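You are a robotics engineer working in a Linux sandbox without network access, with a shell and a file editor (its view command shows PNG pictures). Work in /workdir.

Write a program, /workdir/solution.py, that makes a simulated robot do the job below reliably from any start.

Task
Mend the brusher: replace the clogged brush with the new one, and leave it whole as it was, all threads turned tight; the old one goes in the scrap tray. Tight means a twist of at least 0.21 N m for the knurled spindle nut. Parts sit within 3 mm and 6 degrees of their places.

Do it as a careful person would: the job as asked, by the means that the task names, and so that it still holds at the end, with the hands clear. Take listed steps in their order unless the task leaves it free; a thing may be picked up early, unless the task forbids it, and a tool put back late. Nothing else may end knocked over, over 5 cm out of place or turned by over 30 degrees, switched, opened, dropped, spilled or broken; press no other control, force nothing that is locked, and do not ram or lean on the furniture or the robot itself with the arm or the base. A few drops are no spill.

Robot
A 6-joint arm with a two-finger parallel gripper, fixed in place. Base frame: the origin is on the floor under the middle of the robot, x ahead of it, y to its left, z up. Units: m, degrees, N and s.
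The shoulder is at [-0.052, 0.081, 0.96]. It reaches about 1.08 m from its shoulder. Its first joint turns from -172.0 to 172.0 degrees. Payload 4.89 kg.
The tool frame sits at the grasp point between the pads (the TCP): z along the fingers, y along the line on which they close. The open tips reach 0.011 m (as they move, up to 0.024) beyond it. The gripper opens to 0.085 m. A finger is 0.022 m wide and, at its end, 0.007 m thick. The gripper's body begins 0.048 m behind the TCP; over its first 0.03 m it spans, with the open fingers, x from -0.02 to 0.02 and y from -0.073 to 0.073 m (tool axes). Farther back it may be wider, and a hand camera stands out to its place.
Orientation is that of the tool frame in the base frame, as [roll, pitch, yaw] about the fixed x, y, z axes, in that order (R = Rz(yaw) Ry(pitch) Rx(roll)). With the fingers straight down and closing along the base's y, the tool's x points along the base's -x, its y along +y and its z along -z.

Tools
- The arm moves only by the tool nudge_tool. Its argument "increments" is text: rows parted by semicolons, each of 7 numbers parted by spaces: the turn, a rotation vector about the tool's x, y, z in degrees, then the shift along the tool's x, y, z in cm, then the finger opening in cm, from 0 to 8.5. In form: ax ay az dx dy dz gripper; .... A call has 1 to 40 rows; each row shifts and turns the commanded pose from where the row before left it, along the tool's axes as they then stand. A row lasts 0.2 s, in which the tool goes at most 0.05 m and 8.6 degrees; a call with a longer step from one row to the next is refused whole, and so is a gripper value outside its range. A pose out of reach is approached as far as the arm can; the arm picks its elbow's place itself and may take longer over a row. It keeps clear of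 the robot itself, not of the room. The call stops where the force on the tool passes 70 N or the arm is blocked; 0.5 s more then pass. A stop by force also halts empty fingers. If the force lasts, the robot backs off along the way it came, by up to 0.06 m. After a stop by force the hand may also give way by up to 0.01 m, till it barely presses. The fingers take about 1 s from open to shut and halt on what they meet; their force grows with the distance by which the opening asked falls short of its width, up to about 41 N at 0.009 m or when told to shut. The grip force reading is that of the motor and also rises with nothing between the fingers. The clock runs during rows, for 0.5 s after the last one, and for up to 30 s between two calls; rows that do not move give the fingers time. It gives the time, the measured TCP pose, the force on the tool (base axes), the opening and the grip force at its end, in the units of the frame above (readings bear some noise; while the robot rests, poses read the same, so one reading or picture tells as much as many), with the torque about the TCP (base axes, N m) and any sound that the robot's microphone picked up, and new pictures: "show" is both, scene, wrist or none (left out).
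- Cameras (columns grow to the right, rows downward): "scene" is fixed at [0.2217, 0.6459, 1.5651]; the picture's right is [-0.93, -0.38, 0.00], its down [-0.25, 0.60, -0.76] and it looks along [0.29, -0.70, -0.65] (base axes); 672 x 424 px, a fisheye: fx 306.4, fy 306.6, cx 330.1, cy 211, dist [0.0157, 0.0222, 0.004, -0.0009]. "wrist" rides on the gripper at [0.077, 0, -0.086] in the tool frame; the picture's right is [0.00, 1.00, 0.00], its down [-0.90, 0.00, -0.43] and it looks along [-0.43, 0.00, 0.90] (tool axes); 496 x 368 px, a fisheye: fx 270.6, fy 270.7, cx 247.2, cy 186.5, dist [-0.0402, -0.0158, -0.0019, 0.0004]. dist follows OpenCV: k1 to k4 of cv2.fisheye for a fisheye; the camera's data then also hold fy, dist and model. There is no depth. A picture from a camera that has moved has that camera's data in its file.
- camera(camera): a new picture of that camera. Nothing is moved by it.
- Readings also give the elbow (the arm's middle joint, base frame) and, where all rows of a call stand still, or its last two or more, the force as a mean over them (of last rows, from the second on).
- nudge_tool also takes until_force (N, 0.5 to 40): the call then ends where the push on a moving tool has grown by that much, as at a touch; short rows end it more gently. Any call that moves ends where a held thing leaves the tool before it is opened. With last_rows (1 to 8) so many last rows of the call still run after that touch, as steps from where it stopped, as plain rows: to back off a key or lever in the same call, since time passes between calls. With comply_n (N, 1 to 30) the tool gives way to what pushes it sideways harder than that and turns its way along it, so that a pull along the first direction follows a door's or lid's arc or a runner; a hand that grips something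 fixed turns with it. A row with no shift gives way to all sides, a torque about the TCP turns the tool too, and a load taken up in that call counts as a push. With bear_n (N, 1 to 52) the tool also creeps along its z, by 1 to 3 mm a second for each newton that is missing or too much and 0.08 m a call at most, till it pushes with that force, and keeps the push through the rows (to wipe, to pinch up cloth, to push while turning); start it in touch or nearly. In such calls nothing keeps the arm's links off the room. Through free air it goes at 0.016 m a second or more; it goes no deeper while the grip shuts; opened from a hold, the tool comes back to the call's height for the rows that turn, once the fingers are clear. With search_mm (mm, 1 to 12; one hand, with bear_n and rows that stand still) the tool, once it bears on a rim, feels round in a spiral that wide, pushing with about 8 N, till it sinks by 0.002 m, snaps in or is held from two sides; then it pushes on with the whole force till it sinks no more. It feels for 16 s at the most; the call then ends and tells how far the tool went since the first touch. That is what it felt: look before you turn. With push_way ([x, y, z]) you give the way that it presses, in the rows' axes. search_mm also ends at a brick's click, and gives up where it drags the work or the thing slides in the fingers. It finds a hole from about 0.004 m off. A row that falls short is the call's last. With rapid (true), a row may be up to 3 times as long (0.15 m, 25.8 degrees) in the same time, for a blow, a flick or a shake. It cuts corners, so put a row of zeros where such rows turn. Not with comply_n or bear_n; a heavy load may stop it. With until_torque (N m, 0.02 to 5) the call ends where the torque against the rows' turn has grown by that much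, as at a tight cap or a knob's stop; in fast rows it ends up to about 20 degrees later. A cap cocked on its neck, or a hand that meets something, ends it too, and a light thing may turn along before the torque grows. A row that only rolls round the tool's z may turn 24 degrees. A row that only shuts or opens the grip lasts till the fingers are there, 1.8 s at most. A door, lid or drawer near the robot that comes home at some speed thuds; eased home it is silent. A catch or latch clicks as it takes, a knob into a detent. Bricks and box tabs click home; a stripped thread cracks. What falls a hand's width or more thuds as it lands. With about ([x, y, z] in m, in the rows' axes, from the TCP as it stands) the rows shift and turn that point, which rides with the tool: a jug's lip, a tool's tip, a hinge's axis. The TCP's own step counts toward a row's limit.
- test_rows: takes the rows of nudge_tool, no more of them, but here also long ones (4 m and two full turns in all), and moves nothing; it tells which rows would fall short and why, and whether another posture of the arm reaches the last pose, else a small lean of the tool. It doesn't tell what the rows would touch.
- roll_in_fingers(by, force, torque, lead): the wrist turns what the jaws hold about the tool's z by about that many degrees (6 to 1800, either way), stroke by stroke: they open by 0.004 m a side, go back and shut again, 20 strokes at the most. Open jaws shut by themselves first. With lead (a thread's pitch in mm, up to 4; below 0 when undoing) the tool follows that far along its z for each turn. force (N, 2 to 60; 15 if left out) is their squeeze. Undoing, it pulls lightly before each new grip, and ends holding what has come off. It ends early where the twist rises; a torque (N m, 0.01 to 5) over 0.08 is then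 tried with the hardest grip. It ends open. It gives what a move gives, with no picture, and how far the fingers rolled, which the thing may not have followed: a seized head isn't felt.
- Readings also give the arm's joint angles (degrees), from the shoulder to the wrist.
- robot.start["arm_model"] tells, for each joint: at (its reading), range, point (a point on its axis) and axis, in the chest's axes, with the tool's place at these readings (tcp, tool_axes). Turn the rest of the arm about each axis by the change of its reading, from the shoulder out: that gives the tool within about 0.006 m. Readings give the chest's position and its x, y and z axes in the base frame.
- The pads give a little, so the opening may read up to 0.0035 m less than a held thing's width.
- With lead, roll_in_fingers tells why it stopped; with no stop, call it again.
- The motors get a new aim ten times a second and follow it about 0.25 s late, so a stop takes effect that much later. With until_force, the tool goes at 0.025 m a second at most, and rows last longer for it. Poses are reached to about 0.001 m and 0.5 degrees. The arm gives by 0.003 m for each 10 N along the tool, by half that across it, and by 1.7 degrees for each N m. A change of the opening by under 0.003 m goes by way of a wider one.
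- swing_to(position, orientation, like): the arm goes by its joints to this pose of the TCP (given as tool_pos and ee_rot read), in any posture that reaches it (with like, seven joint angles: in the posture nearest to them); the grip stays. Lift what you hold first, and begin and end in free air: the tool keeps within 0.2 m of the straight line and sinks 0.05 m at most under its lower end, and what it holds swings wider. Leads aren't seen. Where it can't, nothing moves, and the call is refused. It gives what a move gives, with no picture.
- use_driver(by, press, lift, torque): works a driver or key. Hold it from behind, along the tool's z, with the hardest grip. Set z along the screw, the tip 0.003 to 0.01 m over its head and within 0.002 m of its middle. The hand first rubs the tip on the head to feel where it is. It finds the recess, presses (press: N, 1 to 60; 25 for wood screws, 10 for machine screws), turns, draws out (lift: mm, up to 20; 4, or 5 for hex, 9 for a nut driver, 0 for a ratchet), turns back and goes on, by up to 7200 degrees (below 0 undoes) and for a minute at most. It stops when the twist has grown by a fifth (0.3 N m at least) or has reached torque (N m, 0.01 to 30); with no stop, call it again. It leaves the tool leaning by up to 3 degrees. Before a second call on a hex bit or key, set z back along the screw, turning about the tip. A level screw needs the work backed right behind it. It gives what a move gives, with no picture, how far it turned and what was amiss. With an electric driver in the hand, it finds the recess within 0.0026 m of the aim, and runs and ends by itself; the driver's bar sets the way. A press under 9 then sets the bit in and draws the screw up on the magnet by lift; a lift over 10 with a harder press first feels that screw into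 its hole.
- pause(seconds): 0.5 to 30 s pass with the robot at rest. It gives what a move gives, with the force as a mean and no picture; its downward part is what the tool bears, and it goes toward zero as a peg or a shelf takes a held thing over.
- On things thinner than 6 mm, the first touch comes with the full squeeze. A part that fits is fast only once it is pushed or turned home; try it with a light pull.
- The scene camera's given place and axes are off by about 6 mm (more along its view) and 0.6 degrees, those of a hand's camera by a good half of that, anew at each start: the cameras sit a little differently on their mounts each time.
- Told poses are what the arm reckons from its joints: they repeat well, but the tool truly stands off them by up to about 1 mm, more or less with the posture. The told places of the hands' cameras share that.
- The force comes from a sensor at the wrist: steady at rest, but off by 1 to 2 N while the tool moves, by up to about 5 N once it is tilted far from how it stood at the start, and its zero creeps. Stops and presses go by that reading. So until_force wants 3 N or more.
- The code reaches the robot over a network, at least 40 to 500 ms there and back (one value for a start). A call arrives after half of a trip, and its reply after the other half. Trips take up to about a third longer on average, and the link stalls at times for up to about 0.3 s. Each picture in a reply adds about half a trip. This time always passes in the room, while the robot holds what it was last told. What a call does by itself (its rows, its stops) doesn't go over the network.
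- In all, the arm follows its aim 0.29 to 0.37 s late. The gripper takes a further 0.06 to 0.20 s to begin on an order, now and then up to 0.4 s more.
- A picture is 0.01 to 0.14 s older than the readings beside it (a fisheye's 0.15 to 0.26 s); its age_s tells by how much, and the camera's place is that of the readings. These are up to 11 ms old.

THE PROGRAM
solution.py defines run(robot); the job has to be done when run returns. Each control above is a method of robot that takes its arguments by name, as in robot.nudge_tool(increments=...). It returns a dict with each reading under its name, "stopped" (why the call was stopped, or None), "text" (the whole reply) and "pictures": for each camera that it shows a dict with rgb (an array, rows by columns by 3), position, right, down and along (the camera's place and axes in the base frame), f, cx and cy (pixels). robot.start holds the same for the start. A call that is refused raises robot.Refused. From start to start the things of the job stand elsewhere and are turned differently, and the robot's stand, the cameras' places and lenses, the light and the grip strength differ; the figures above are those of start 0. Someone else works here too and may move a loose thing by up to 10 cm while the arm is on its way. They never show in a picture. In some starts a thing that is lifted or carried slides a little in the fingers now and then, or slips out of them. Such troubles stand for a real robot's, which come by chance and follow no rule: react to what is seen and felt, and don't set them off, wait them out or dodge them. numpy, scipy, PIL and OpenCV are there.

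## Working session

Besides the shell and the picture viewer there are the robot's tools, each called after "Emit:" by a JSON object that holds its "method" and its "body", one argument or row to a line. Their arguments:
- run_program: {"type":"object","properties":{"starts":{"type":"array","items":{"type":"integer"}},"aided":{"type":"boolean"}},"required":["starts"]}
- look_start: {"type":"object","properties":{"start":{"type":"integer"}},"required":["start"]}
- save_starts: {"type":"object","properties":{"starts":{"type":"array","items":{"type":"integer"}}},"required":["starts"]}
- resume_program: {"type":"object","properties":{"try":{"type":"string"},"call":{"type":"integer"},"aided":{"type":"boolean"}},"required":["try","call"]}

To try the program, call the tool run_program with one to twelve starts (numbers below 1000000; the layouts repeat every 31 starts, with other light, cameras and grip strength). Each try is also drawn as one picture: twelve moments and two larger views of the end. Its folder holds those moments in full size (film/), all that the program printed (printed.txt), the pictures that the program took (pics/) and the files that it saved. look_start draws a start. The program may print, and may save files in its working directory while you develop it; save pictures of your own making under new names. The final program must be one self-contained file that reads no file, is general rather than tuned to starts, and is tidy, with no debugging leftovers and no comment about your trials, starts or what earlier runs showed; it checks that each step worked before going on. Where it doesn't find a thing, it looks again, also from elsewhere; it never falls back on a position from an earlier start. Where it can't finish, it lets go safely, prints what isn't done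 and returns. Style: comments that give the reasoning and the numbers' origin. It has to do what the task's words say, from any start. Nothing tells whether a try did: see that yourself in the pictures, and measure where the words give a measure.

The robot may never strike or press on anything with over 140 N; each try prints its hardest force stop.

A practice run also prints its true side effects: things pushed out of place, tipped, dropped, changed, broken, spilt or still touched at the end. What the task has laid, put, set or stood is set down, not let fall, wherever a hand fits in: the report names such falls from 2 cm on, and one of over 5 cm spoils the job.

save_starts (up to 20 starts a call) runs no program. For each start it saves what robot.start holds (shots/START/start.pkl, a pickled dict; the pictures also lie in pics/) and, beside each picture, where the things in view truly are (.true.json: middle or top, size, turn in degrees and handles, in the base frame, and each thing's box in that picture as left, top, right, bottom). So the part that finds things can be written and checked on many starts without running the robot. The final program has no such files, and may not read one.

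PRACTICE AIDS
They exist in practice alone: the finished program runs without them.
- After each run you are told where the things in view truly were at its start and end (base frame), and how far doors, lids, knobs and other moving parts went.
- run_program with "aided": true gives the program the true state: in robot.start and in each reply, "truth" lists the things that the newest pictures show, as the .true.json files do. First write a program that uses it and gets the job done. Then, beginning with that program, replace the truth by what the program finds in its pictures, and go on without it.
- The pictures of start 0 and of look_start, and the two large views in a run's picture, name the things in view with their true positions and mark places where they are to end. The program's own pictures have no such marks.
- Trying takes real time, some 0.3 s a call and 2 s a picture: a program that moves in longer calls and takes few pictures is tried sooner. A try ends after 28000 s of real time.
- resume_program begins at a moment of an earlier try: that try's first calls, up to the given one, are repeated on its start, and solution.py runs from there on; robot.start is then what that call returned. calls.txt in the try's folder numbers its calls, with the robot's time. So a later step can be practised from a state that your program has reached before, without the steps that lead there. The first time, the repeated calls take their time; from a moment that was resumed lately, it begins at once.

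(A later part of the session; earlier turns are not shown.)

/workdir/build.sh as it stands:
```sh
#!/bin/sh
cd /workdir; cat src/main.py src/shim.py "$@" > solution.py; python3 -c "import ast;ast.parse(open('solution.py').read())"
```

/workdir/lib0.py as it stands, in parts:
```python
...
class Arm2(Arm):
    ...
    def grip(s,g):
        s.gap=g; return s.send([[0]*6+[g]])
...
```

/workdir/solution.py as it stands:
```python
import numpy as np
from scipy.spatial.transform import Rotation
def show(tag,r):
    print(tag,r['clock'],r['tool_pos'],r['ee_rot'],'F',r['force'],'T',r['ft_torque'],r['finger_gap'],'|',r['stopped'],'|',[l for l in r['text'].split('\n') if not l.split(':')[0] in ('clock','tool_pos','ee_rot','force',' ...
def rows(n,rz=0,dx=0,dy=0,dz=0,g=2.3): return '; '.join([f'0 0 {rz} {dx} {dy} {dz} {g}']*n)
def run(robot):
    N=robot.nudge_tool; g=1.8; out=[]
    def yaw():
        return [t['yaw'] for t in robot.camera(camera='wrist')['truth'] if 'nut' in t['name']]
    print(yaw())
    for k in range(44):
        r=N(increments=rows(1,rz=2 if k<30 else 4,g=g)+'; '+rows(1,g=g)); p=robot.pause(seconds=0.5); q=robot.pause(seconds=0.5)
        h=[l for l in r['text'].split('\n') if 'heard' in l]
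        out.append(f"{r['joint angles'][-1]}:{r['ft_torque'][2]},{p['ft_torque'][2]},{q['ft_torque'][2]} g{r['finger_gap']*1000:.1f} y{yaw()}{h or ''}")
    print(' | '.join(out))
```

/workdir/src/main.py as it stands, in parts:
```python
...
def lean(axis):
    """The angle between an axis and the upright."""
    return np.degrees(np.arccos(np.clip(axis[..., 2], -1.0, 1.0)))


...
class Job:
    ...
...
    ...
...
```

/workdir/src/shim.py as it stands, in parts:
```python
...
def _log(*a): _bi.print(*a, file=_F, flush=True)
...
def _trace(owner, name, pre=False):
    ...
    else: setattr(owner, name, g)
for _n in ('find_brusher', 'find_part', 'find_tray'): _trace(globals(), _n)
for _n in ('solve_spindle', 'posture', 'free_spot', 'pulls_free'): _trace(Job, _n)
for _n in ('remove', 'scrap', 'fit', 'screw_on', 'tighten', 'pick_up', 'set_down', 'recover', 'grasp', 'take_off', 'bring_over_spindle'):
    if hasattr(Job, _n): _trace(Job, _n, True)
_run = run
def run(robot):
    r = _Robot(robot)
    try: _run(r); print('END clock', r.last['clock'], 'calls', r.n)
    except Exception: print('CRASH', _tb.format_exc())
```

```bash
        x, y, _ = np.moveaxis(place - self.base, -1, 0)
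        return np.degrees(np.arctan2(y, x) - np.arcsin(np.minimum(self.sideways / np.hypot(x, y), 1.0)))

    def wrist(self, place, axes):
        """The middles of the wrist's three housings for a pose of the tool, and whether the arm gets there:
        with 0.012 of its length and 5 degrees of the last joint in hand."""
        third = place - self.hand_length * axes[..., 2]
        lateral = way(self.outward(third) + 90)
        back = unit(np.cross(axes[..., 2], lateral))
        second = third - self.wrist_length * back
        first = second - self.sideways * lateral
        reached = ((np.linalg.norm(first - self.base, axis=-1) < self.length - 0.012)
                   & ((back * axes[..., 0]).sum(-1) < -np.cos(np.radians(165))))
        return np.stack([first, second, third], -2), reached

    def within_reach(self, place):
        """The place, drawn in toward the robot until the upright hand gets there."""
        for _ in range(100):
            if self.wrist(place, tool_axes(self.outward(place)))[1]:
                break
            place = place - 0.01 * way(self.outward(place))
        return place

'''+s[b:]
a=s.index('    def fingers(self, opening):'); b=s.index('    def wait(self')
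s=s[:a]+'''    def ease(self):
        """After a call that bears, the aim lies beyond the tool by what the arm gives: take that back."""
        give = self.axes @ ([0.00015, 0.00015, 0.0003] * (self.axes.T @ self.reading["force"]))
        self.aim = self.place - give
        self._follow([(self.place, self.aim_axes)] * 2)

    def seek_hole(self):
        """Feel round with the held part, which touches a pin, until the pin is in its hole."""
        stopped = self._follow([(self.aim, self.aim_axes)] * 4, bear_n=10, search_mm=4)
        if not stopped:
            self.ease()

    def fingers(self, opening):
        self.opening = min(opening, OPEN)
        self._follow([(self.aim, self.aim_axes)])

    def holds(self, width):
        return self.opening < width and abs(self.reading["finger_gap"] - width) < 0.004

'''+s[b:]
s=s.replace('''        inner = self.reading["finger_gap"] / 2 - 0.002
        tip = TIP + 0.001 - 0.012 * ramp(inner, 0.022, 0.04)
''','''        inner, tip = self.reading["finger_gap"] / 2 - 0.002, tip_length(self.reading["finger_gap"]) + 0.002
''')

# ---------- job
a=s.index('class Job:'); b=s.index('    # ---- finding the spindle'); c=s.index('    # ---- finding loose things')
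mid=s[b:c].replace('(HOVER, -120), (HOVER, 120), (HOVER, 0)','(0.045, -120), (0.045, 120), (0.045, 0)')
mid=mid.replace('''        arm.fingers(0.0)
        arm.move(self.spindle + (TIP + 0.015) * UP, heading, 0)
        touched = arm.feel(self.spindle[2] + TIP - 0.015)
        worst = self.solve_spindle(sightings, arm.place[2] - TIP) if touched else np.inf
''','''        tip = tip_length(0.0)
        arm.fingers(0.0)
        arm.move(self.spindle + (tip + 0.015) * UP, heading, 0)
        touched = arm.feel(self.spindle[2] + tip - 0.015)
        worst = self.solve_spindle(sightings, arm.place[2] - tip) if touched else np.inf
''').replace(", heading, 0, speed=0.15)",", heading, 0)")
a2=mid.index('    def find_spindle(self):')
mid=mid[:a2]+'''    def find_spindle(self):
        arm, height = self.arm, self.arm.place[2]
        for rough in self.spot_brusher():
            try:
                if rough is not None and self.measure_spindle(rough, height):
                    self.seen = {part: part.upright(self.spindle - part.seat * UP) for part in (NUT, FLANGE, OLD_BRUSH)}
                    return
            except Mishap as mishap:
                print(f"Looking again: {mishap}.")
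            arm.mount, self.spindle = np.zeros(6), None
            arm.move(at_height(arm.within_reach(at_height(arm.place, height)), height))
        raise GaveUp("the brusher was not found")

'''
s=s[:a]+'''class Job:
    def __init__(self, robot):
        self.robot, self.arm = robot, Arm(robot)
        self.spindle = None     # the middle of its tip
        self.tray = None
        self.seen = {}          # each part's last known pose
        self.fallen = set()     # the parts that may now lie any way up
        self.missed = []        # the closing directions of grips that have just failed
        self.held = None
        self.in_hand = None     # the held part's pose in the tool frame
        self.width = NUT.rim    # of the last grip

    @property
    def bench(self):
        return self.spindle[2] - NUT_OVER_BENCH

    @property
    def outward(self):
        return self.arm.outward(self.spindle)

    def near_spindle(self, ahead, left):
        """A place on the bench, as the robot sees it from the spindle."""
        return at_height(self.spindle + ahead * way(self.outward) + left * way(self.outward + 90), self.bench)

    def on_spindle(self, part):
        return apart(self.seen[part].middle, self.spindle) < 0.005

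    def floor_under(self, place):
        in_tray = self.tray is not None and self.tray.beyond_rim(place) < 0
        return self.bench + TRAY_FLOOR * in_tray

'''+mid+open('tmp/job.txt').read() if False else s[:a]+'@@HEAD@@'+mid+'@@JOB@@'
open('tmp/skel.py','w').write(s)
EOF
cat > tmp/head.txt <<'EOF'
class Job:
    def __init__(self, robot):
        self.robot, self.arm = robot, Arm(robot)
        self.spindle = None     # the middle of its tip
        self.tray = None
        self.seen = {}          # each part's last known pose
        self.fallen = set()     # the parts that may now lie any way up
        self.missed = []        # the closing directions of grips that have just failed
        self.held = None
        self.in_hand = None     # the held part's pose in the tool frame
        self.width = OPEN       # of what was gripped last

    @property
    def bench(self):
        return self.spindle[2] - NUT_OVER_BENCH

    @property
    def outward(self):
        return self.arm.outward(self.spindle)

    def near_spindle(self, ahead, left):
        """A place on the bench, as the robot sees it from the spindle."""
        return at_height(self.spindle + ahead * way(self.outward) + left * way(self.outward + 90), self.bench)

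    def on_spindle(self, part):
        return part in self.seen and apart(self.seen[part].middle, self.spindle) < 0.005

    def floor_under(self, place):
        in_tray = self.tray is not None and self.tray.beyond_rim(place) < 0
        return self.bench + TRAY_FLOOR * in_tray

    def over_floor(self, part, pose):
        """How far the part's lowest point is above the bench or the tray's floor."""
        return pose.middle[2] - part.below(pose.axis) - self.floor_under(pose.middle)

EOF
cat > tmp/job.txt <<'EOF'
    # ---- getting about

    def rise(self):
        """Straight up to the travelling height."""
        arm, z = self.arm, self.spindle[2] + TRAVEL
        if arm.aim[2] < z - 0.002:
            arm.move(at_height(arm.aim, z), speed=0.1)

    def go_over(self, place, heading, tilt=0.0):
        """Travel to above a place. The hand turns while it is upright, as a tilted one would swing the wrist wide."""
        arm, goal = self.arm, at_height(place, self.spindle[2] + TRAVEL)
        self.rise()
        if max(abs(tilt), abs(arm.tilt)) > 2 and abs(heading - arm.heading) > 20:
            arm.move(arm.within_reach(arm.aim), tilt=0)
            arm.move(arm.within_reach(goal), heading, 0)
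        arm.move(goal, heading, tilt)
        self.check_held()

    def look_down(self, place):
        """A view from the travelling height with `place` in its middle, and the held part masked."""
        arm = self.arm
        lookout = arm.within_reach(at_height(place, self.spindle[2] + TRAVEL))
        self.go_over(lookout, arm.outward(lookout))
        view = arm.look()
        if self.held:
            middle, axis = self.held_pose()
            frame = Rotation.align_vectors([axis], [UP])[0]
            view.hide(middle + frame.apply(np.vstack([wire_frame(radius + 0.004, length + 0.004, offset)[0]
                                                      for radius, length, offset in self.held.cylinders])))
        return view

    def look_round(self, place):
        """Three views of a place from all sides, some 20 degrees off the vertical."""
        arm, views = self.arm, []
        for turn in (0, 115, -115):
            heading = arm.outward(place) + turn
            self.go_over(arm.within_reach(at_height(place, self.spindle[2] + TRAVEL) - 0.03 * way(heading)), arm.heading)
            arm.turn_to(heading)
            arm.wait(0.5)
            views.append(arm.look())
        return views

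    # ---- finding loose things

    def lookouts(self, last):
        """Where a thing was last, then a tour of the bench on both sides of the brusher."""
        tour = [self.near_spindle(ahead, left) for ahead, left in
                ((-0.05, 0.0), (0.0, -0.2), (-0.15, -0.2), (-0.18, 0.0), (-0.15, 0.2), (0.0, 0.2), (0.0, 0.35), (0.0, -0.33))]
        return tour if last is None else [last] + sorted(tour, key=lambda place: apart(place, last))

    def behind_leaflet(self, place):
        """What shows on the bench's plane back there is a drawing on the leaflet."""
        return (place - self.spindle) @ way(self.outward) > 0.17

    def spot_upright(self, view, part, middle, within):
        """The pose of a part that stands on the bench or in the tray near `middle`, or None."""
        top = find_part(view, part, at_height(middle, self.floor_under(middle) + part.height), within)
        if top is not None and self.floor_under(top) != self.floor_under(middle):
            top = find_part(view, part, at_height(top, self.floor_under(top) + part.height), 0.01)
        return None if top is None or self.behind_leaflet(top) else part.upright(top)

    def clues(self, view, part, place):
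        """Places where a fallen part may be: its rings, and blobs of its colour, low down or on the brusher."""
        level = self.bench + part.height
        clues = [top - part.height / 2 * UP for _, top in match_rings(view, part, at_height(place, level), 0.3)[:3]]
        colour = next(filter(None, part.colours))
        blobs = view.colours[colour] * view.clear
        if colour == "grey":    # on the grey bench only its edges stand out
            blobs = cv2.erode(blobs, np.ones((7, 7), np.uint8)) * np.linalg.norm(view.edges, axis=2) ** 2
        for row, col in peaks(cv2.GaussianBlur(blobs, (0, 0), 330 * part.radius), 0.04, 15, 40):
            ray = view.ray((col, row))
            heights = np.array([self.bench + 0.015, *(self.spindle[2] + np.array([-0.045, -0.02, 0.005]))])
            low, *high = view.place + ((heights - view.place[2]) / min(ray[2], -0.01))[:, None] * ray
            clues += [low] + [middle for middle in high if apart(middle, self.spindle) < 0.05]
        return [clue for clue in clues if apart(clue, place) < 0.3 and not self.behind_leaflet(clue)][:16]

    def spot_fallen(self, part, place):
        """The pose of a part that lies any way up near `place`, or None. One view can't tell height from
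        distance, so the best guesses are checked from all sides."""
        view = self.look_down(place)
        guesses = [find_pose([view], part, clue, tries=260) for clue in self.clues(view, part, place)]
        for score, guess in sorted(guesses, key=lambda scored: -scored[0])[:2]:
            if score > 0.1:
                score, pose = find_pose(self.look_round(guess.middle), part, guess.middle)
                room = NUT_OVER_BENCH + 0.01 if apart(pose.middle, self.spindle) < 0.07 else TRAY_HEIGHT + 0.005
                if score > 0.15 and -0.008 < self.over_floor(part, pose) < room:
                    return self.settle(part, pose)
        return None

    def settle(self, part, pose):
        """Put a measured pose right by what must hold: the spindle centres a part, and the floor bears it."""
        middle, axis = pose
        if part is FLANGE and axis[2] < 0:
            axis = -axis
        flat = abs(axis[2]) > np.cos(np.radians(6))
        if apart(middle, self.spindle) < 0.005 and middle[2] - part.height / 2 < self.spindle[2] - 0.004:
            return Pose(at_height(self.spindle, middle[2]), np.sign(axis[2]) * UP)
        if self.over_floor(part, pose) < 0.003:
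            axis = np.sign(axis[2]) * UP if flat else axis
            middle = at_height(middle, self.floor_under(middle) + part.below(axis))
            if axis[2] == 1:
                self.fallen.discard(part)
        return Pose(middle, axis)

    def locate(self, part):
        """Look where a part is now, and return its pose."""
        last = self.seen[part].middle if part in self.seen else None
        if part not in self.fallen and self.on_spindle(part):
            if colour_fit(self.look_down(self.spindle), part, part.top(self.seen[part])) > 0.5:
                return self.seen[part]
        elif part not in self.fallen:
            for place in self.lookouts(last):
                pose = self.spot_upright(self.look_down(place), part, place, 0.3)
                if pose:
                    self.seen[part] = pose
                    return pose
        self.fallen.add(part)
        for place in self.lookouts(last):
            pose = self.spot_fallen(part, place)
            if pose:
                self.seen[part] = pose
                return pose
        raise GaveUp(f"the {part.name} was not found")

    def find_tray(self):
        for place in self.lookouts(self.tray and self.tray.middle):
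            tray = find_tray(self.look_down(place), at_height(place, self.bench), 0.35)
            if tray is not None:
                self.tray = tray
                return tray
        raise GaveUp("the scrap tray was not found")

    def free_spot(self, part):
        """Bare bench near the brusher, on the robot's side, with room for the part and the open fingers."""
        for ahead, left in ((-0.11, 0.0), (-0.11, -0.15), (-0.11, 0.15)):
            middle = self.near_spindle(ahead, left)
            grid, room = bare_bench(self.look_down(middle), middle, 0.25)
            for other, pose in self.seen.items():    # flange and pale bristles pass for bench
                if other is not part:
                    room = np.minimum(room, apart(grid, pose.middle) - other.radius)
            distance = apart(grid, self.spindle)
            usable = (room > part.radius + 0.025) & (distance > 0.12) & ((grid - self.spindle) @ way(self.outward) < 0)
            if usable.any():
                merit = np.where(usable, np.minimum(room, part.radius + 0.06) - 0.3 * distance, -np.inf)
                return grid[np.unravel_index(merit.argmax(), merit.shape)]
        raise GaveUp(f"no free place for the {part.name}")

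    # ---- choosing how to hold a part

    def postures(self, place, heading, tilts):
        """Headings in steps of 15 degrees from `heading`, as far as the last joint goes, each with every tilt."""
        outward = self.arm.outward(place)
        turns = (heading - outward + np.arange(0.0, 360.0, 15.0) + 180) % 360 - 180
        return [grid.ravel() for grid in np.meshgrid(outward + turns[abs(turns) < 162], tilts)]

    def rate(self, part, width, places, headings, tilts):
        """The cost of each posture for handling a part: infinite if it is out of reach or the hand would touch
        something; else least where the hand has 0.015 of room, is upright and points outward."""
        arm, axes, gap = self.arm, tool_axes(headings, tilts), min(width + PLAY, OPEN)
        housings, reached = arm.wrist(places, axes)
        reached &= arm.wrist(places + (self.spindle[2] + TRAVEL - places[:, 2:]) * UP, axes)[1]
        outline = np.vstack([fingertips(gap), hand_outline(gap)])
        points = np.hstack([places[:, None] + outline @ axes.transpose(0, 2, 1), housings])
        girth = np.r_[np.zeros(4), np.full(len(outline) - 4, 0.003), 0.07, 0.06, 0.06]
        height, offset = points[..., 2] - self.bench, points - self.spindle
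        posts = [(self.spindle, radius, NUT_OVER_BENCH - depth)    # spindle, its collar, and the body with the lock pin
                 for radius, depth in ((0.006, 0.0), (0.021, 0.051), (0.056, 0.06))]
        for other, (middle, axis) in self.seen.items():
            if other is not part:
                posts += [(middle + along * axis, radius, middle[2] + along * axis[2] + extent - self.bench)
                          for radius, along, extent in zip(other.radii, other.offsets, other.extents(axis))]
        gaps = [np.maximum(apart(points, middle) - radius, height - top) for middle, radius, top in posts]
        gaps.append(height + (girth == 0))                          # the bench, which the fingertips may graze
        gaps.append(0.5 - offset @ way(self.outward - 70))          # the wall at the bench's end
        if self.tray is not None:
            gaps.append(np.maximum(abs(self.tray.beyond_rim(points)), height - TRAY_HEIGHT))
        room = (np.min(gaps, 0) - girth).min(1)
        # The square foot plate and the leaning leaflet are known only roughly, so they cost but don't forbid.
        plate = (0.09 - apart(points, self.spindle)) * (height < 0.009)
        leaflet = offset @ way(self.outward + 20) + girth - 0.11 - height / 2.2
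        cost = (20 * ramp(room, 0.015, 0.0) ** 2 + 1000 * np.maximum(plate, leaflet).max(1).clip(0)
                + 0.3 * abs(tilts) + 0.02 * abs(headings - arm.outward(places)))
        return np.where(reached & (room > 0), cost, np.inf)

    def grips(self, part, tilts):
        """The ways to take a part as it lies, as (cost, grip), the best first.

        A grip goes across the first cylinder, or across the bristles where they cover the hub. A part that
        stands on its edge can also be taken by its faces.
        """
        middle, axis = self.seen[part]
        facing = np.degrees(np.arctan2(axis[1], axis[0])) if abs(axis[2]) < 1 else self.arm.outward(middle)
        headings, tilts = self.postures(middle, facing, tilts)
        axes = tool_axes(headings, tilts)
        askew, found = abs(axes[..., 1] @ axis), []
        held = 0 if axis[2] > 0.8 else part.radii.argmax()
        for width, centre, fits in ((2 * part.radii[held], middle + part.offsets[held] * axis, askew < 0.22),
                                    (part.height, middle, askew > 0.98)):
            places = centre - (tip_length(width) - BITE) * axes[..., 2]
            # The fingertips stay 0.0015 above the bristles and above whatever the part rests on.
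            floors = [(axis, centre @ axis - part.lengths[0] / 2)] * (part.radii[held] < part.radius)
            for normal, level in floors + [(UP, middle[2] - part.below(axis))]:
                lowest = places @ normal + (fingertips(width) @ (normal @ axes).T).min(0)
                places = places + (level + 0.0015 - lowest).clip(0)[:, None] * normal
            costs = self.rate(part, width, places, headings, tilts) + 40 * np.minimum(askew, 1 - askew)
            for closing in self.missed:
                costs += 40 * (abs(axes[..., 1] @ closing) > 0.9)
            found += [(costs[i], Grip(places[i], headings[i], tilts[i], width)) for i in np.nonzero(fits & (costs < np.inf))[0]]
        return sorted(found, key=lambda rated: rated[0])

    @staticmethod
    def gripped(part, pose, place, axes):
        """A part's pose in the tool frame once the fingers have shut: they centre it and set it square."""
        middle, axis = axes.T @ (pose.middle - place), axes.T @ pose.axis
        return Pose(middle * [1, 0, 1], unit(axis * ([0, 1, 0] if abs(axis[1]) > 0.7 else [1, 0, 1])))

    def landing(self, part, in_hand, width, spot):
        """The best posture for setting a held part down at `spot`, as (cost, grip).

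        Best is upright, then a lean from which it rights itself. Failing that it stands on its edge, with its top
        to the robot: from there one more turn of the slanting hand sets it upright. Last comes upside down.
        """
        headings, tilts = self.postures(spot, self.arm.outward(spot), TILTS)
        axes = tool_axes(headings, tilts)
        axis, reach = axes @ in_hand.axis, axes @ in_hand.middle
        drop = np.maximum(part.below(axis) - reach[:, 2], -(fingertips(width) @ axes[:, 2].T).min(0))
        places = spot - reach * [1, 1, 0] + drop[:, None] * UP
        angle = np.minimum(lean(axis), lean(-axis)) if part.either_way else lean(axis)
        costs = self.rate(part, width, places, headings, tilts) + np.select(
            [angle <= part.rights, abs(angle - 90) < 6, angle > 150],
            [angle, 140 + 30 * (axis @ way(self.arm.outward(spot))), 420 - angle], 400)
        best = costs.argmin()
        return costs[best], Grip(places[best], headings[best], tilts[best], width)

    def choose_grip(self, part, spot):
        """The grip that is best for taking a part and setting it down at `spot`, the two together."""
        least, best, tried = np.inf, None, set()
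        for cost, grip in self.grips(part, [0.0] if self.on_spindle(part) else TILTS):
            in_hand = self.gripped(part, self.seen[part], grip.place, tool_axes(grip.heading, grip.tilt))
            attitude = tuple((25 * in_hand.axis).round())
            if cost < least and attitude not in tried:
                tried.add(attitude)
                cost += self.landing(part, in_hand, grip.width, spot)[0]
                if cost < least:
                    least, best = cost, grip
        if best is None:
            self.fallen.add(part)
            raise Mishap(f"the hand can't get at the {part.name}")
        return best

    # ---- handling

    def held_pose(self):
        return Pose(self.arm.place + self.arm.axes @ self.in_hand.middle, self.arm.axes @ self.in_hand.axis)

    def check_held(self):
        if self.held and not self.arm.holds(self.width):
            raise Mishap(f"the {self.held.name} slipped out")

    def take(self, part, grip):
        """Shut the fingers on a part. A loose one gets a last look from close by, as it may just have been moved."""
        arm, pose, place = self.arm, self.seen[part], grip.place
        above = max(0.035, part.below(pose.axis) + 0.02) * UP
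        self.go_over(place, grip.heading, grip.tilt)
        if not self.on_spindle(part):
            arm.move(place + above, grip.heading, grip.tilt, speed=0.1)
            if part in self.fallen:
                score, now = find_pose([arm.look()], part, pose.middle, [pose.axis], tries=100)
                now = pose if score > 0.1 and apart(now.middle, pose.middle) < 0.008 else None
            else:
                now = self.spot_upright(arm.look(), part, pose.middle, 0.012)
            if now is None:
                raise Mishap(f"the {part.name} is no longer where it was")
            place, pose = place + now.middle - pose.middle, now
        elif part is NUT:
            arm.turn_to(self.outward - SWING)
        arm.fingers(grip.width + PLAY)
        arm.move(place + above - 0.012 * UP)
        self.width = grip.width
        # Beside the foot plate a fingertip may land on it, and still reach the part's upper half.
        if not arm.feel(place[2], 5.0, 0.003) or arm.place[2] < place[2] + (0.008 if part in self.fallen else 0.002):
            arm.fingers(grip.width - SQUEEZE)
        if not arm.holds(grip.width):
            self.missed.append(arm.axes[:, 1])
            self.fallen.add(part)
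            raise Mishap(f"the fingers missed the {part.name}")
        self.held, self.in_hand, self.missed = part, self.gripped(part, pose, arm.place, arm.axes), []
        if self.on_spindle(part) and part is NUT:
            self.unscrew()

    def lift(self):
        """Raise the held part to the travelling height. Along the spindle that goes by feel."""
        arm, part = self.arm, self.held
        middle, axis = self.held_pose()
        left = self.spindle[2] + 0.01 - middle[2] + part.below(axis)
        if apart(middle, self.spindle) < 0.01 and left > 0 and arm.feel(arm.aim[2] + left, 20.0, 0.004):
            self.release()
            raise Mishap(f"the {part.name} sticks on the spindle")
        self.rise()
        self.check_held()

    def release(self):
        self.seen[self.held], self.held = self.held_pose(), None
        self.withdraw()

    def withdraw(self):
        """Open the fingers just enough to be free, rise, and only then open them wide."""
        self.arm.fingers(self.width + PLAY)
        self.rise()
        self.arm.fingers(OPEN)

    def set_down(self, spot):
        """Lower the held part onto the surface at `spot` until it bears, and let go."""
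        arm, part = self.arm, self.held
        cost, (place, heading, tilt, _) = self.landing(part, self.in_hand, self.width, spot)
        if cost == np.inf:
            raise Mishap(f"no room to set the {part.name} down")
        self.go_over(place, heading, tilt)
        arm.move(place + (TRAY_HEIGHT + 0.012) * UP, heading, tilt, speed=0.1)
        self.check_held()
        # A part that has slid in the fingers bears early, by 0.012 at most.
        if not arm.feel(place[2] - 0.008) or arm.place[2] > place[2] + 0.012:
            raise Mishap(f"the {part.name} didn't come down where it should")
        self.check_held()
        upright = lean(self.held_pose().axis) < 15
        self.release()
        (self.fallen.discard if upright else self.fallen.add)(part)

    # ---- the thread

    def pulls_free(self):
        """Pull the held nut with 10 N. On the thread it stays where it is."""
        start = self.arm.place[2]
        self.arm.feel(start + 0.007, 10.0, 0.0015)
        return self.arm.place[2] > start + 0.003

    def note_nut(self, rise):
        self.seen[NUT] = NUT.upright(self.spindle + np.clip(rise, 0.0, THREAD) * UP)

    def stroke(self, angle, **options):
        """Turn the nut clockwise, following its pitch. Returns whether its twist cut the stroke short."""
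        arm, start = self.arm, self.arm.heading
        stopped = arm.roll(angle, angle / 360 * PITCH, **options)
        self.note_nut(NUT.top(self.seen[NUT])[2] - self.spindle[2] + (arm.heading - start) / 360 * PITCH)
        if stopped and "torque" not in stopped:
            raise Mishap(stopped)
        return bool(stopped)

    def fresh_grip(self, heading):
        """Let go of the threaded nut, wind the wrist back and grip again, square and on the spindle's axis.
        Returns the wrist's torque reading without a load."""
        arm, pose = self.arm, self.seen[NUT]
        arm.fingers(self.width + 0.012)
        arm.turn_to(heading)
        arm.move(pose.middle + (NUT.offsets[0] + tip_length(self.width) - BITE) * UP, heading, 0)
        unloaded = arm.reading["ft_torque"][2]
        arm.fingers(self.width - SQUEEZE)
        self.in_hand = self.gripped(NUT, pose, arm.place, arm.axes)
        self.check_held()
        return unloaded

    def unscrew(self):
        for _ in range(12):    # the thread is 5 to 6 turns long, which makes 7 strokes
            self.stroke(-2 * SWING)
            if self.pulls_free():
                return
            self.fresh_grip(self.outward - SWING)
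        self.release()
        raise GaveUp("the nut doesn't come off")

    def tighten(self):
        """Turn the seated nut on in small steps. Returns whether it is tight.

        Only the twist that stays at rest counts: in motion friction doubles it. It grows by 0.018 N m a degree
        until the pads slip on the knurl, between 0.3 and 0.5 N m. The job asks for 0.21.
        """
        arm, twists = self.arm, []
        unloaded = self.fresh_grip(self.outward + SWING)
        while len(twists) < (36 if max(twists, default=0) > 0.06 else 12) and sum(t > 0.3 for t in twists) < 3:
            self.stroke(3.0)
            arm.wait(0.5)
            twists.append(arm.reading["ft_torque"][2] - unloaded)
        print("TWISTS", np.round(twists, 2))
        return sum(twist > 0.24 for twist in twists) >= 2

    # ---- putting together

    def put_on_spindle(self, part, heading):
        """Take a part that stands ready and start it on the spindle. Returns the TCP's height at the tip."""
        arm = self.arm
        self.take(part, self.grips(part, [0.0])[0][1])
        # The fingers shift it as they shut. That is measured while its height is sure: later it may slide down.
        view = arm.look()
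        matches = match_rings(view, part, part.top(self.held_pose()), 0.006)
        top = centre_on_edges(view, part, matches[0][1]) if matches else None
        if top is not None:
            print("INHAND", part.name, np.round(1000 * arm.axes.T @ (top - part.top(self.held_pose())), 1))
            self.in_hand = self.gripped(part, part.upright(top), arm.place, arm.axes)
        self.lift()
        self.go_over(self.spindle, heading)
        place = self.spindle + part.height / 2 * UP - tool_axes(heading) @ self.in_hand.middle
        for over in (0.016, 0.012):    # the second move makes up for what the first one missed
            arm.move(place + over * UP, heading, 0)
        self.check_held()
        if arm.feel(place[2] - 0.005, 5.0):
            arm.seek_hole()
        self.check_held()
        return place[2]

    def is_seated(self, part):
        """Press on the part with the fingertips, one each side of the spindle, and so feel its height."""
        arm, gap = self.arm, 0.019
        seated = self.spindle + (tip_length(gap) - part.seat) * UP
        self.seen[part] = part.upright(self.spindle - part.seat * UP)
        self.go_over(self.spindle, self.outward)
        arm.fingers(gap)
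        arm.move(at_height(seated, self.spindle[2] + tip_length(gap) + 0.015))
        touched = arm.feel(seated[2] - 0.004, 10.0)
        off = arm.place[2] - seated[2]
        print("SEAT", part.name, round(1000 * off, 1))
        self.withdraw()
        if not touched or abs(off) > 0.0025:
            self.fallen.add(part)
            raise Mishap(f"the {part.name} is not on its seat")
        return True

    # ---- the steps: each looks how things stand, and returns True or does one more thing toward its aim

    def look_over(self, part):
        """Take nothing apart before the new brush and the tray are found."""
        self.locate(part)
        self.find_tray()
        return True

    def lay_ready(self, part):
        """The part stands upright on the bench, where the upright hand can take it."""
        pose = self.locate(part)
        if (part not in self.fallen and not self.on_spindle(part) and self.floor_under(pose.middle) == self.bench
                and self.grips(part, [0.0])):
            return True
        spot = self.free_spot(part)
        self.take(part, self.choose_grip(part, spot))
        self.lift()
        self.set_down(spot)
        return False

    def scrap(self, part):
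        """The part lies in the tray."""
        tray, pose = self.find_tray(), self.locate(part)
        if tray.beyond_rim(pose.middle) < 0.008 - part.radius and self.over_floor(part, pose) < 0.005:
            return True
        self.take(part, self.choose_grip(part, tray.floor))
        self.lift()
        self.set_down(self.find_tray().floor)
        return False

    def fit(self, part):
        """Brush or flange sits on its seat."""
        if not self.lay_ready(part):
            return False
        arm = self.arm
        at_tip = self.put_on_spindle(part, self.outward)
        arm.feel(at_tip - part.height - part.seat - 0.005, 15.0)    # a close bore rubs with over 5 N
        self.check_held()
        if arm.place[2] > at_tip - 0.012:
            raise Mishap(f"the {part.name} doesn't go on the spindle")
        self.release()
        return self.is_seated(part)

    def screw_on(self, part):
        """The nut is down on the flange, and tight."""
        if not self.lay_ready(part):
            return False
        arm, heading = self.arm, self.outward + SWING
        at_tip = self.put_on_spindle(part, heading)
        arm.feel(at_tip - 0.012)
        self.note_nut(THREAD)
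        if not self.stroke(2 * SWING, bear_n=8, until_torque=0.15):    # the thread takes only under a push
            arm.ease()
        self.check_held()
        if self.pulls_free():
            raise Mishap("the nut doesn't take the thread")
        for _ in range(14):
            self.fresh_grip(heading)
            if self.stroke(2 * SWING, step=24.0 if NUT.top(self.seen[NUT])[2] > self.spindle[2] + 0.002 else 10.0,
                           until_torque=0.15) and self.tighten():
                self.release()
                return self.is_seated(part)
        self.release()
        raise GaveUp("the nut doesn't get tight")

    # ---- the whole

    def clear_hand(self):
        """After a mishap: note what was lost, set down what is still held, and get clear."""
        arm, part = self.arm, self.held
        arm.wait(2.0)    # what fell comes to rest
        if part and arm.holds(self.width):
            self.lift()
            self.set_down(self.free_spot(part))
        elif part:
            self.fallen.add(part)
            self.release()
        else:
            self.withdraw()

    def keep_trying(self, step, part):
        troubled = False
        for _ in range(16):    # righting a fallen part takes up to four rounds
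            try:
                if troubled:
                    self.clear_hand()
                troubled = False
                if step(part):
                    return
            except Mishap as mishap:
                print(f"Trying again: {mishap}.")
                troubled = True
        raise GaveUp(f"too many mishaps with the {part.name}")

    def let_go(self):
        """End with an empty hand: if there is no free place, the part is set on whatever lies under it."""
        try:
            self.clear_hand()
        except (Mishap, GaveUp):
            if self.held:
                self.arm.feel(self.bench)
                self.release()


def run(robot):
    job = Job(robot)
    steps = [("find the new brush and the tray", job.look_over, NEW_BRUSH),
             ("take the nut off", job.lay_ready, NUT),
             ("take the flange off", job.lay_ready, FLANGE),
             ("lay the clogged brush in the tray", job.scrap, OLD_BRUSH),
             ("fit the new brush", job.fit, NEW_BRUSH),
             ("fit the flange", job.fit, FLANGE),
             ("screw the nut on tight", job.screw_on, NUT),
             ("see that the clogged brush is still in the tray", job.scrap, OLD_BRUSH)]
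    try:
        job.find_spindle()
        while steps:
            job.keep_trying(*steps[0][1:])
            del steps[0]
        print("Done: the new brush is fitted, the nut is tight and the clogged brush is in the tray.")
    except (Mishap, GaveUp, robot.Refused) as reason:
        print(f"Stopped: {reason}. Not done: {'; '.join(step[0] for step in steps)}.")
        if job.spindle is not None:
            try:
                job.let_go()
            except (Mishap, robot.Refused) as trouble:
                print(f"The hand could not get clear: {trouble}.")
EOF
python3 - <<'EOF'
s=open('/workdir/tmp/skel.py').read().replace('@@HEAD@@',open('/workdir/tmp/head.txt').read()).replace('@@JOB@@',open('/workdir/tmp/job.txt').read())
s=s.replace('''whose range is 170
''','''whose range is 170
TILTS = np.arange(-60.0, 61.0, 2.5)    # beyond these the camera or the wrist meets the bench
''')
open('/workdir/src/main.py','w').write(s)
EOF
cd /workdir && python3 -m pyflakes src/main.py 2>&1 | head; grep -n "TIP\b\|HOVER\|\.width\b" src/main.py | grep -v "self.width\|grip.width"; wc -l src/main.py; cd tmp; python3 -c "
import sys; sys.path[:0]=['../src']
import main,main_v2,numpy as np
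print(abs(main.tool_axes(33.,-20.)-main_v2.tool_axes(33,-20)).max(), main.tool_axes(np.array([1.,2]),np.array([3.,4])).shape, main.tool_axes(10.).round(2), main.tool_axes(10,0).shape)"
```

```text
python3.13: No module named pyflakes
1295 src/main.py
2.220446049250313e-16 (2, 3, 3) [[-0.98 -0.17  0.  ]
 [-0.17  0.98  0.  ]
 [-0.    0.   -1.  ]] (3, 3)
```

```bash
cd /workdir && grep -n "^class \|^def " src/main.py | tr '\n' ';' ; python3 - <<'EOF'
s=open('/workdir/src/main.py').read()
s=s.replace('''    def landing(self, part, in_hand, width, spot):''','''    def landing(self, part, in_hand, width, heading, spot):''')
s=s.replace('''        costs = self.rate(part, width, places, headings, tilts) + np.select(
''','''        costs = self.rate(part, width, places, headings, tilts) + 0.03 * abs(headings - heading) + np.select(
''')
s=s.replace("self.landing(part, in_hand, grip.width, spot)","self.landing(part, in_hand, grip.width, grip.heading, spot)")
s=s.replace("self.landing(part, self.in_hand, self.width, spot)","self.landing(part, self.in_hand, self.width, arm.heading, spot)")
open('/workdir/src/main.py','w').write(s)
s=open('/workdir/src/shim.py').read()
a=s.index("for _n in ('find_brusher'"); b=s.index('_run = run')
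s=s[:a]+'''for _n in ('find_brusher', 'find_part', 'find_tray'): _trace(globals(), _n)
for _n in ('solve_spindle', 'choose_grip', 'free_spot', 'pulls_free', 'spot_fallen', 'locate'): _trace(Job, _n)
for _n in ('lay_ready', 'scrap', 'fit', 'screw_on', 'tighten', 'take', 'set_down', 'clear_hand', 'put_on_spindle', 'is_seated', 'look_round', 'spot_fallen'):
    _trace(Job, _n, True)
_fp = find_pose
def find_pose(views, part, middle, *a, **k):
    out = _fp(views, part, middle, *a, **k)
    if len(views) > 1 or out[0] > 0.06 or a: _log('   pose', len(views), part.name, f'{out[0]:.2f}', np.round(out[1].middle, 4), np.round(out[1].axis, 2), f'{lean(out[1].axis):.0f}')
    return out
'''+s[b:]
open('/workdir/src/shim.py','w').write(s)
EOF
./build.sh
```

```text
44:class Mishap(Exception):;48:class GaveUp(Exception):;52:class Part:;94:def ramp(x, zero, one):;99:def way(heading):;105:def unit(vectors):;109:def lean(axis):;114:def at_height(place, z):;118:def apart(a, b):;123:def corners(xs, ys, zs):;127:def level_grid(middle, half, step):;133:def tool_axes(heading, tilt=0.0):;140:def tip_length(gap):;145:def fingertips(width):;150:def hand_outline(gap):;162:class View:;242:def gradients(image):;247:def peaks(score, least, spacing, most):;255:def find_brusher(view):;277:def colour_fit(view, part, top):;287:def match_rings(view, part, middle, within):;309:def find_part(view, part, middle, within):;319:def centre_on_edges(view, part, top):;343:def wire_frame(radius, length, offset):;352:def pierces(cylinders, points, eyes, behind=False):;365:def pose_fit(view, part, middles, axes, blur):;397:def find_pose(views, part, middle, axes=None, tries=600):;419:class Tray:;429:def find_tray(view, middle, within):;447:def bare_bench(view, middle, half):;458:class Arm:;625:class Job:;1273:def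 run(robot):;
```

Emit:
{"method": "run_program", "body": {
  "starts": [0,2],
  "aided": true
}}

```text
start 0: the program ran to its end; ended at 51 s after 36 calls; force stops 0; side effects: none; picture: runs/021_start0/film.png
truly, at the start (base frame, m): new brush middle [0.773, 0.413, 0.752], turned -49.0 degrees; clamp flange middle [0.67, 0.458, 0.861], turned -45.0 degrees; knurled spindle nut middle [0.67, 0.458, 0.874], turned -45.0 degrees; clogged brush middle [0.67, 0.458, 0.844], turned -45.0 degrees; scrap tray top [0.565, 0.684, 0.744], turned -6.0 degrees; blue plug middle [0.246, 0.671, 0.747], turned -45.0 degrees
truly, at the end (base frame, m): new brush middle [0.773, 0.413, 0.752], turned -49.0 degrees; clamp flange middle [0.67, 0.458, 0.861], turned -45.0 degrees; knurled spindle nut middle [0.67, 0.458, 0.874], turned -45.0 degrees; clogged brush middle [0.67, 0.458, 0.844], turned -45.0 degrees; scrap tray top [0.565, 0.684, 0.744], turned -6.0 degrees; scrap tray middle [0.565, 0.684, 0.755], turned -6.0 degrees; leaflet middle [0.827, 0.745, 0.873], turned -39.0 degrees
CRASH Traceback (most recent call last):
  File "solution.py", line 1358, in run
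    try: _run(r); print('END clock', r.last['clock'], 'calls', r.n)
         ~~~~^^^
  File "solution.py", line 1286, in run
    job.keep_trying(*steps[0][1:])
    ~~~~~~~~~~~~~~~^^^^^^^^^^^^^^^
  File "solution.py", line 1256, in keep_trying
    if step(part):
       ~~~~^^^^^^
  File "solution.py", line 1340, in g
    out = f(*a, **k)
  File "solution.py", line 1184, in lay_ready
    self.take(part, self.choose_grip(part, spot))
                    ~~~~~~~~~~~~~~~~^^^^^^^^^^^^
  File "solution.py", line 1340, in g
    out = f(*a, **k)
  File "solution.py", line 980, in choose_grip
    for cost, grip in self.grips(part, [0.0] if self.on_spindle(part) else TILTS):
                      ~~~~~~~~~~^^^^^^^^^^^^^^^^^^^^^^^^^^^^^^^^^^^^^^^^^^^^^^^^^
  File "solution.py", line 943, in grips
    floors = [(axis, centre @ axis - part.lengths[0] / 2)] * (part.radii[held] < part.radius)
             ~~~~~~~~~~~~~~~~~~~~~~~~~~~~~~~~~~~~~~~~~~~~~~^~~~~~~~~~~~~~~~~~~~~~~~~~~~~~~~~~
TypeError: can't multiply sequence by non-int of type 'numpy.bool'

start 2: the program ran to its end; ended at 49 s after 37 calls; force stops 0; side effects: none; picture: runs/021_start2/film.png
truly, at the start (base frame, m): new brush middle [0.767, 0.323, 0.752], turned 1.0 degrees; clamp flange middle [0.741, 0.458, 0.861], turned -45.0 degrees; clogged brush middle [0.741, 0.458, 0.844], turned -45.0 degrees; scrap tray top [0.578, 0.554, 0.744], turned -28.0 degrees
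truly, at the end (base frame, m): new brush middle [0.767, 0.323, 0.752], turned 1.0 degrees; clamp flange middle [0.741, 0.458, 0.861], turned -45.0 degrees; knurled spindle nut middle [0.741, 0.458, 0.874], turned -45.0 degrees; clogged brush middle [0.741, 0.458, 0.844], turned -45.0 degrees; scrap tray top [0.578, 0.554, 0.744], turned -28.0 degrees; scrap tray middle [0.578, 0.554, 0.755], turned -28.0 degrees; leaflet middle [0.906, 0.646, 0.873], turned -41.0 degrees
CRASH Traceback (most recent call last):
  File "solution.py", line 1358, in run
    try: _run(r); print('END clock', r.last['clock'], 'calls', r.n)
         ~~~~^^^
  File "solution.py", line 1286, in run
    job.keep_trying(*steps[0][1:])
    ~~~~~~~~~~~~~~~^^^^^^^^^^^^^^^
  File "solution.py", line 1256, in keep_trying
    if step(part):
       ~~~~^^^^^^
  File "solution.py", line 1340, in g
    out = f(*a, **k)
  File "solution.py", line 1184, in lay_ready
    self.take(part, self.choose_grip(part, spot))
                    ~~~~~~~~~~~~~~~~^^^^^^^^^^^^
  File "solution.py", line 1340, in g
    out = f(*a, **k)
  File "solution.py", line 980, in choose_grip
    for cost, grip in self.grips(part, [0.0] if self.on_spindle(part) else TILTS):
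                      ~~~~~~~~~~^^^^^^^^^^^^^^^^^^^^^^^^^^^^^^^^^^^^^^^^^^^^^^^^^
  File "solution.py", line 943, in grips
    floors = [(axis, centre @ axis - part.lengths[0] / 2)] * (part.radii[held] < part.radius)
             ~~~~~~~~~~~~~~~~~~~~~~~~~~~~~~~~~~~~~~~~~~~~~~^~~~~~~~~~~~~~~~~~~~~~~~~~~~~~~~~~
TypeError: can't multiply sequence by non-int of type 'numpy.bool'
```

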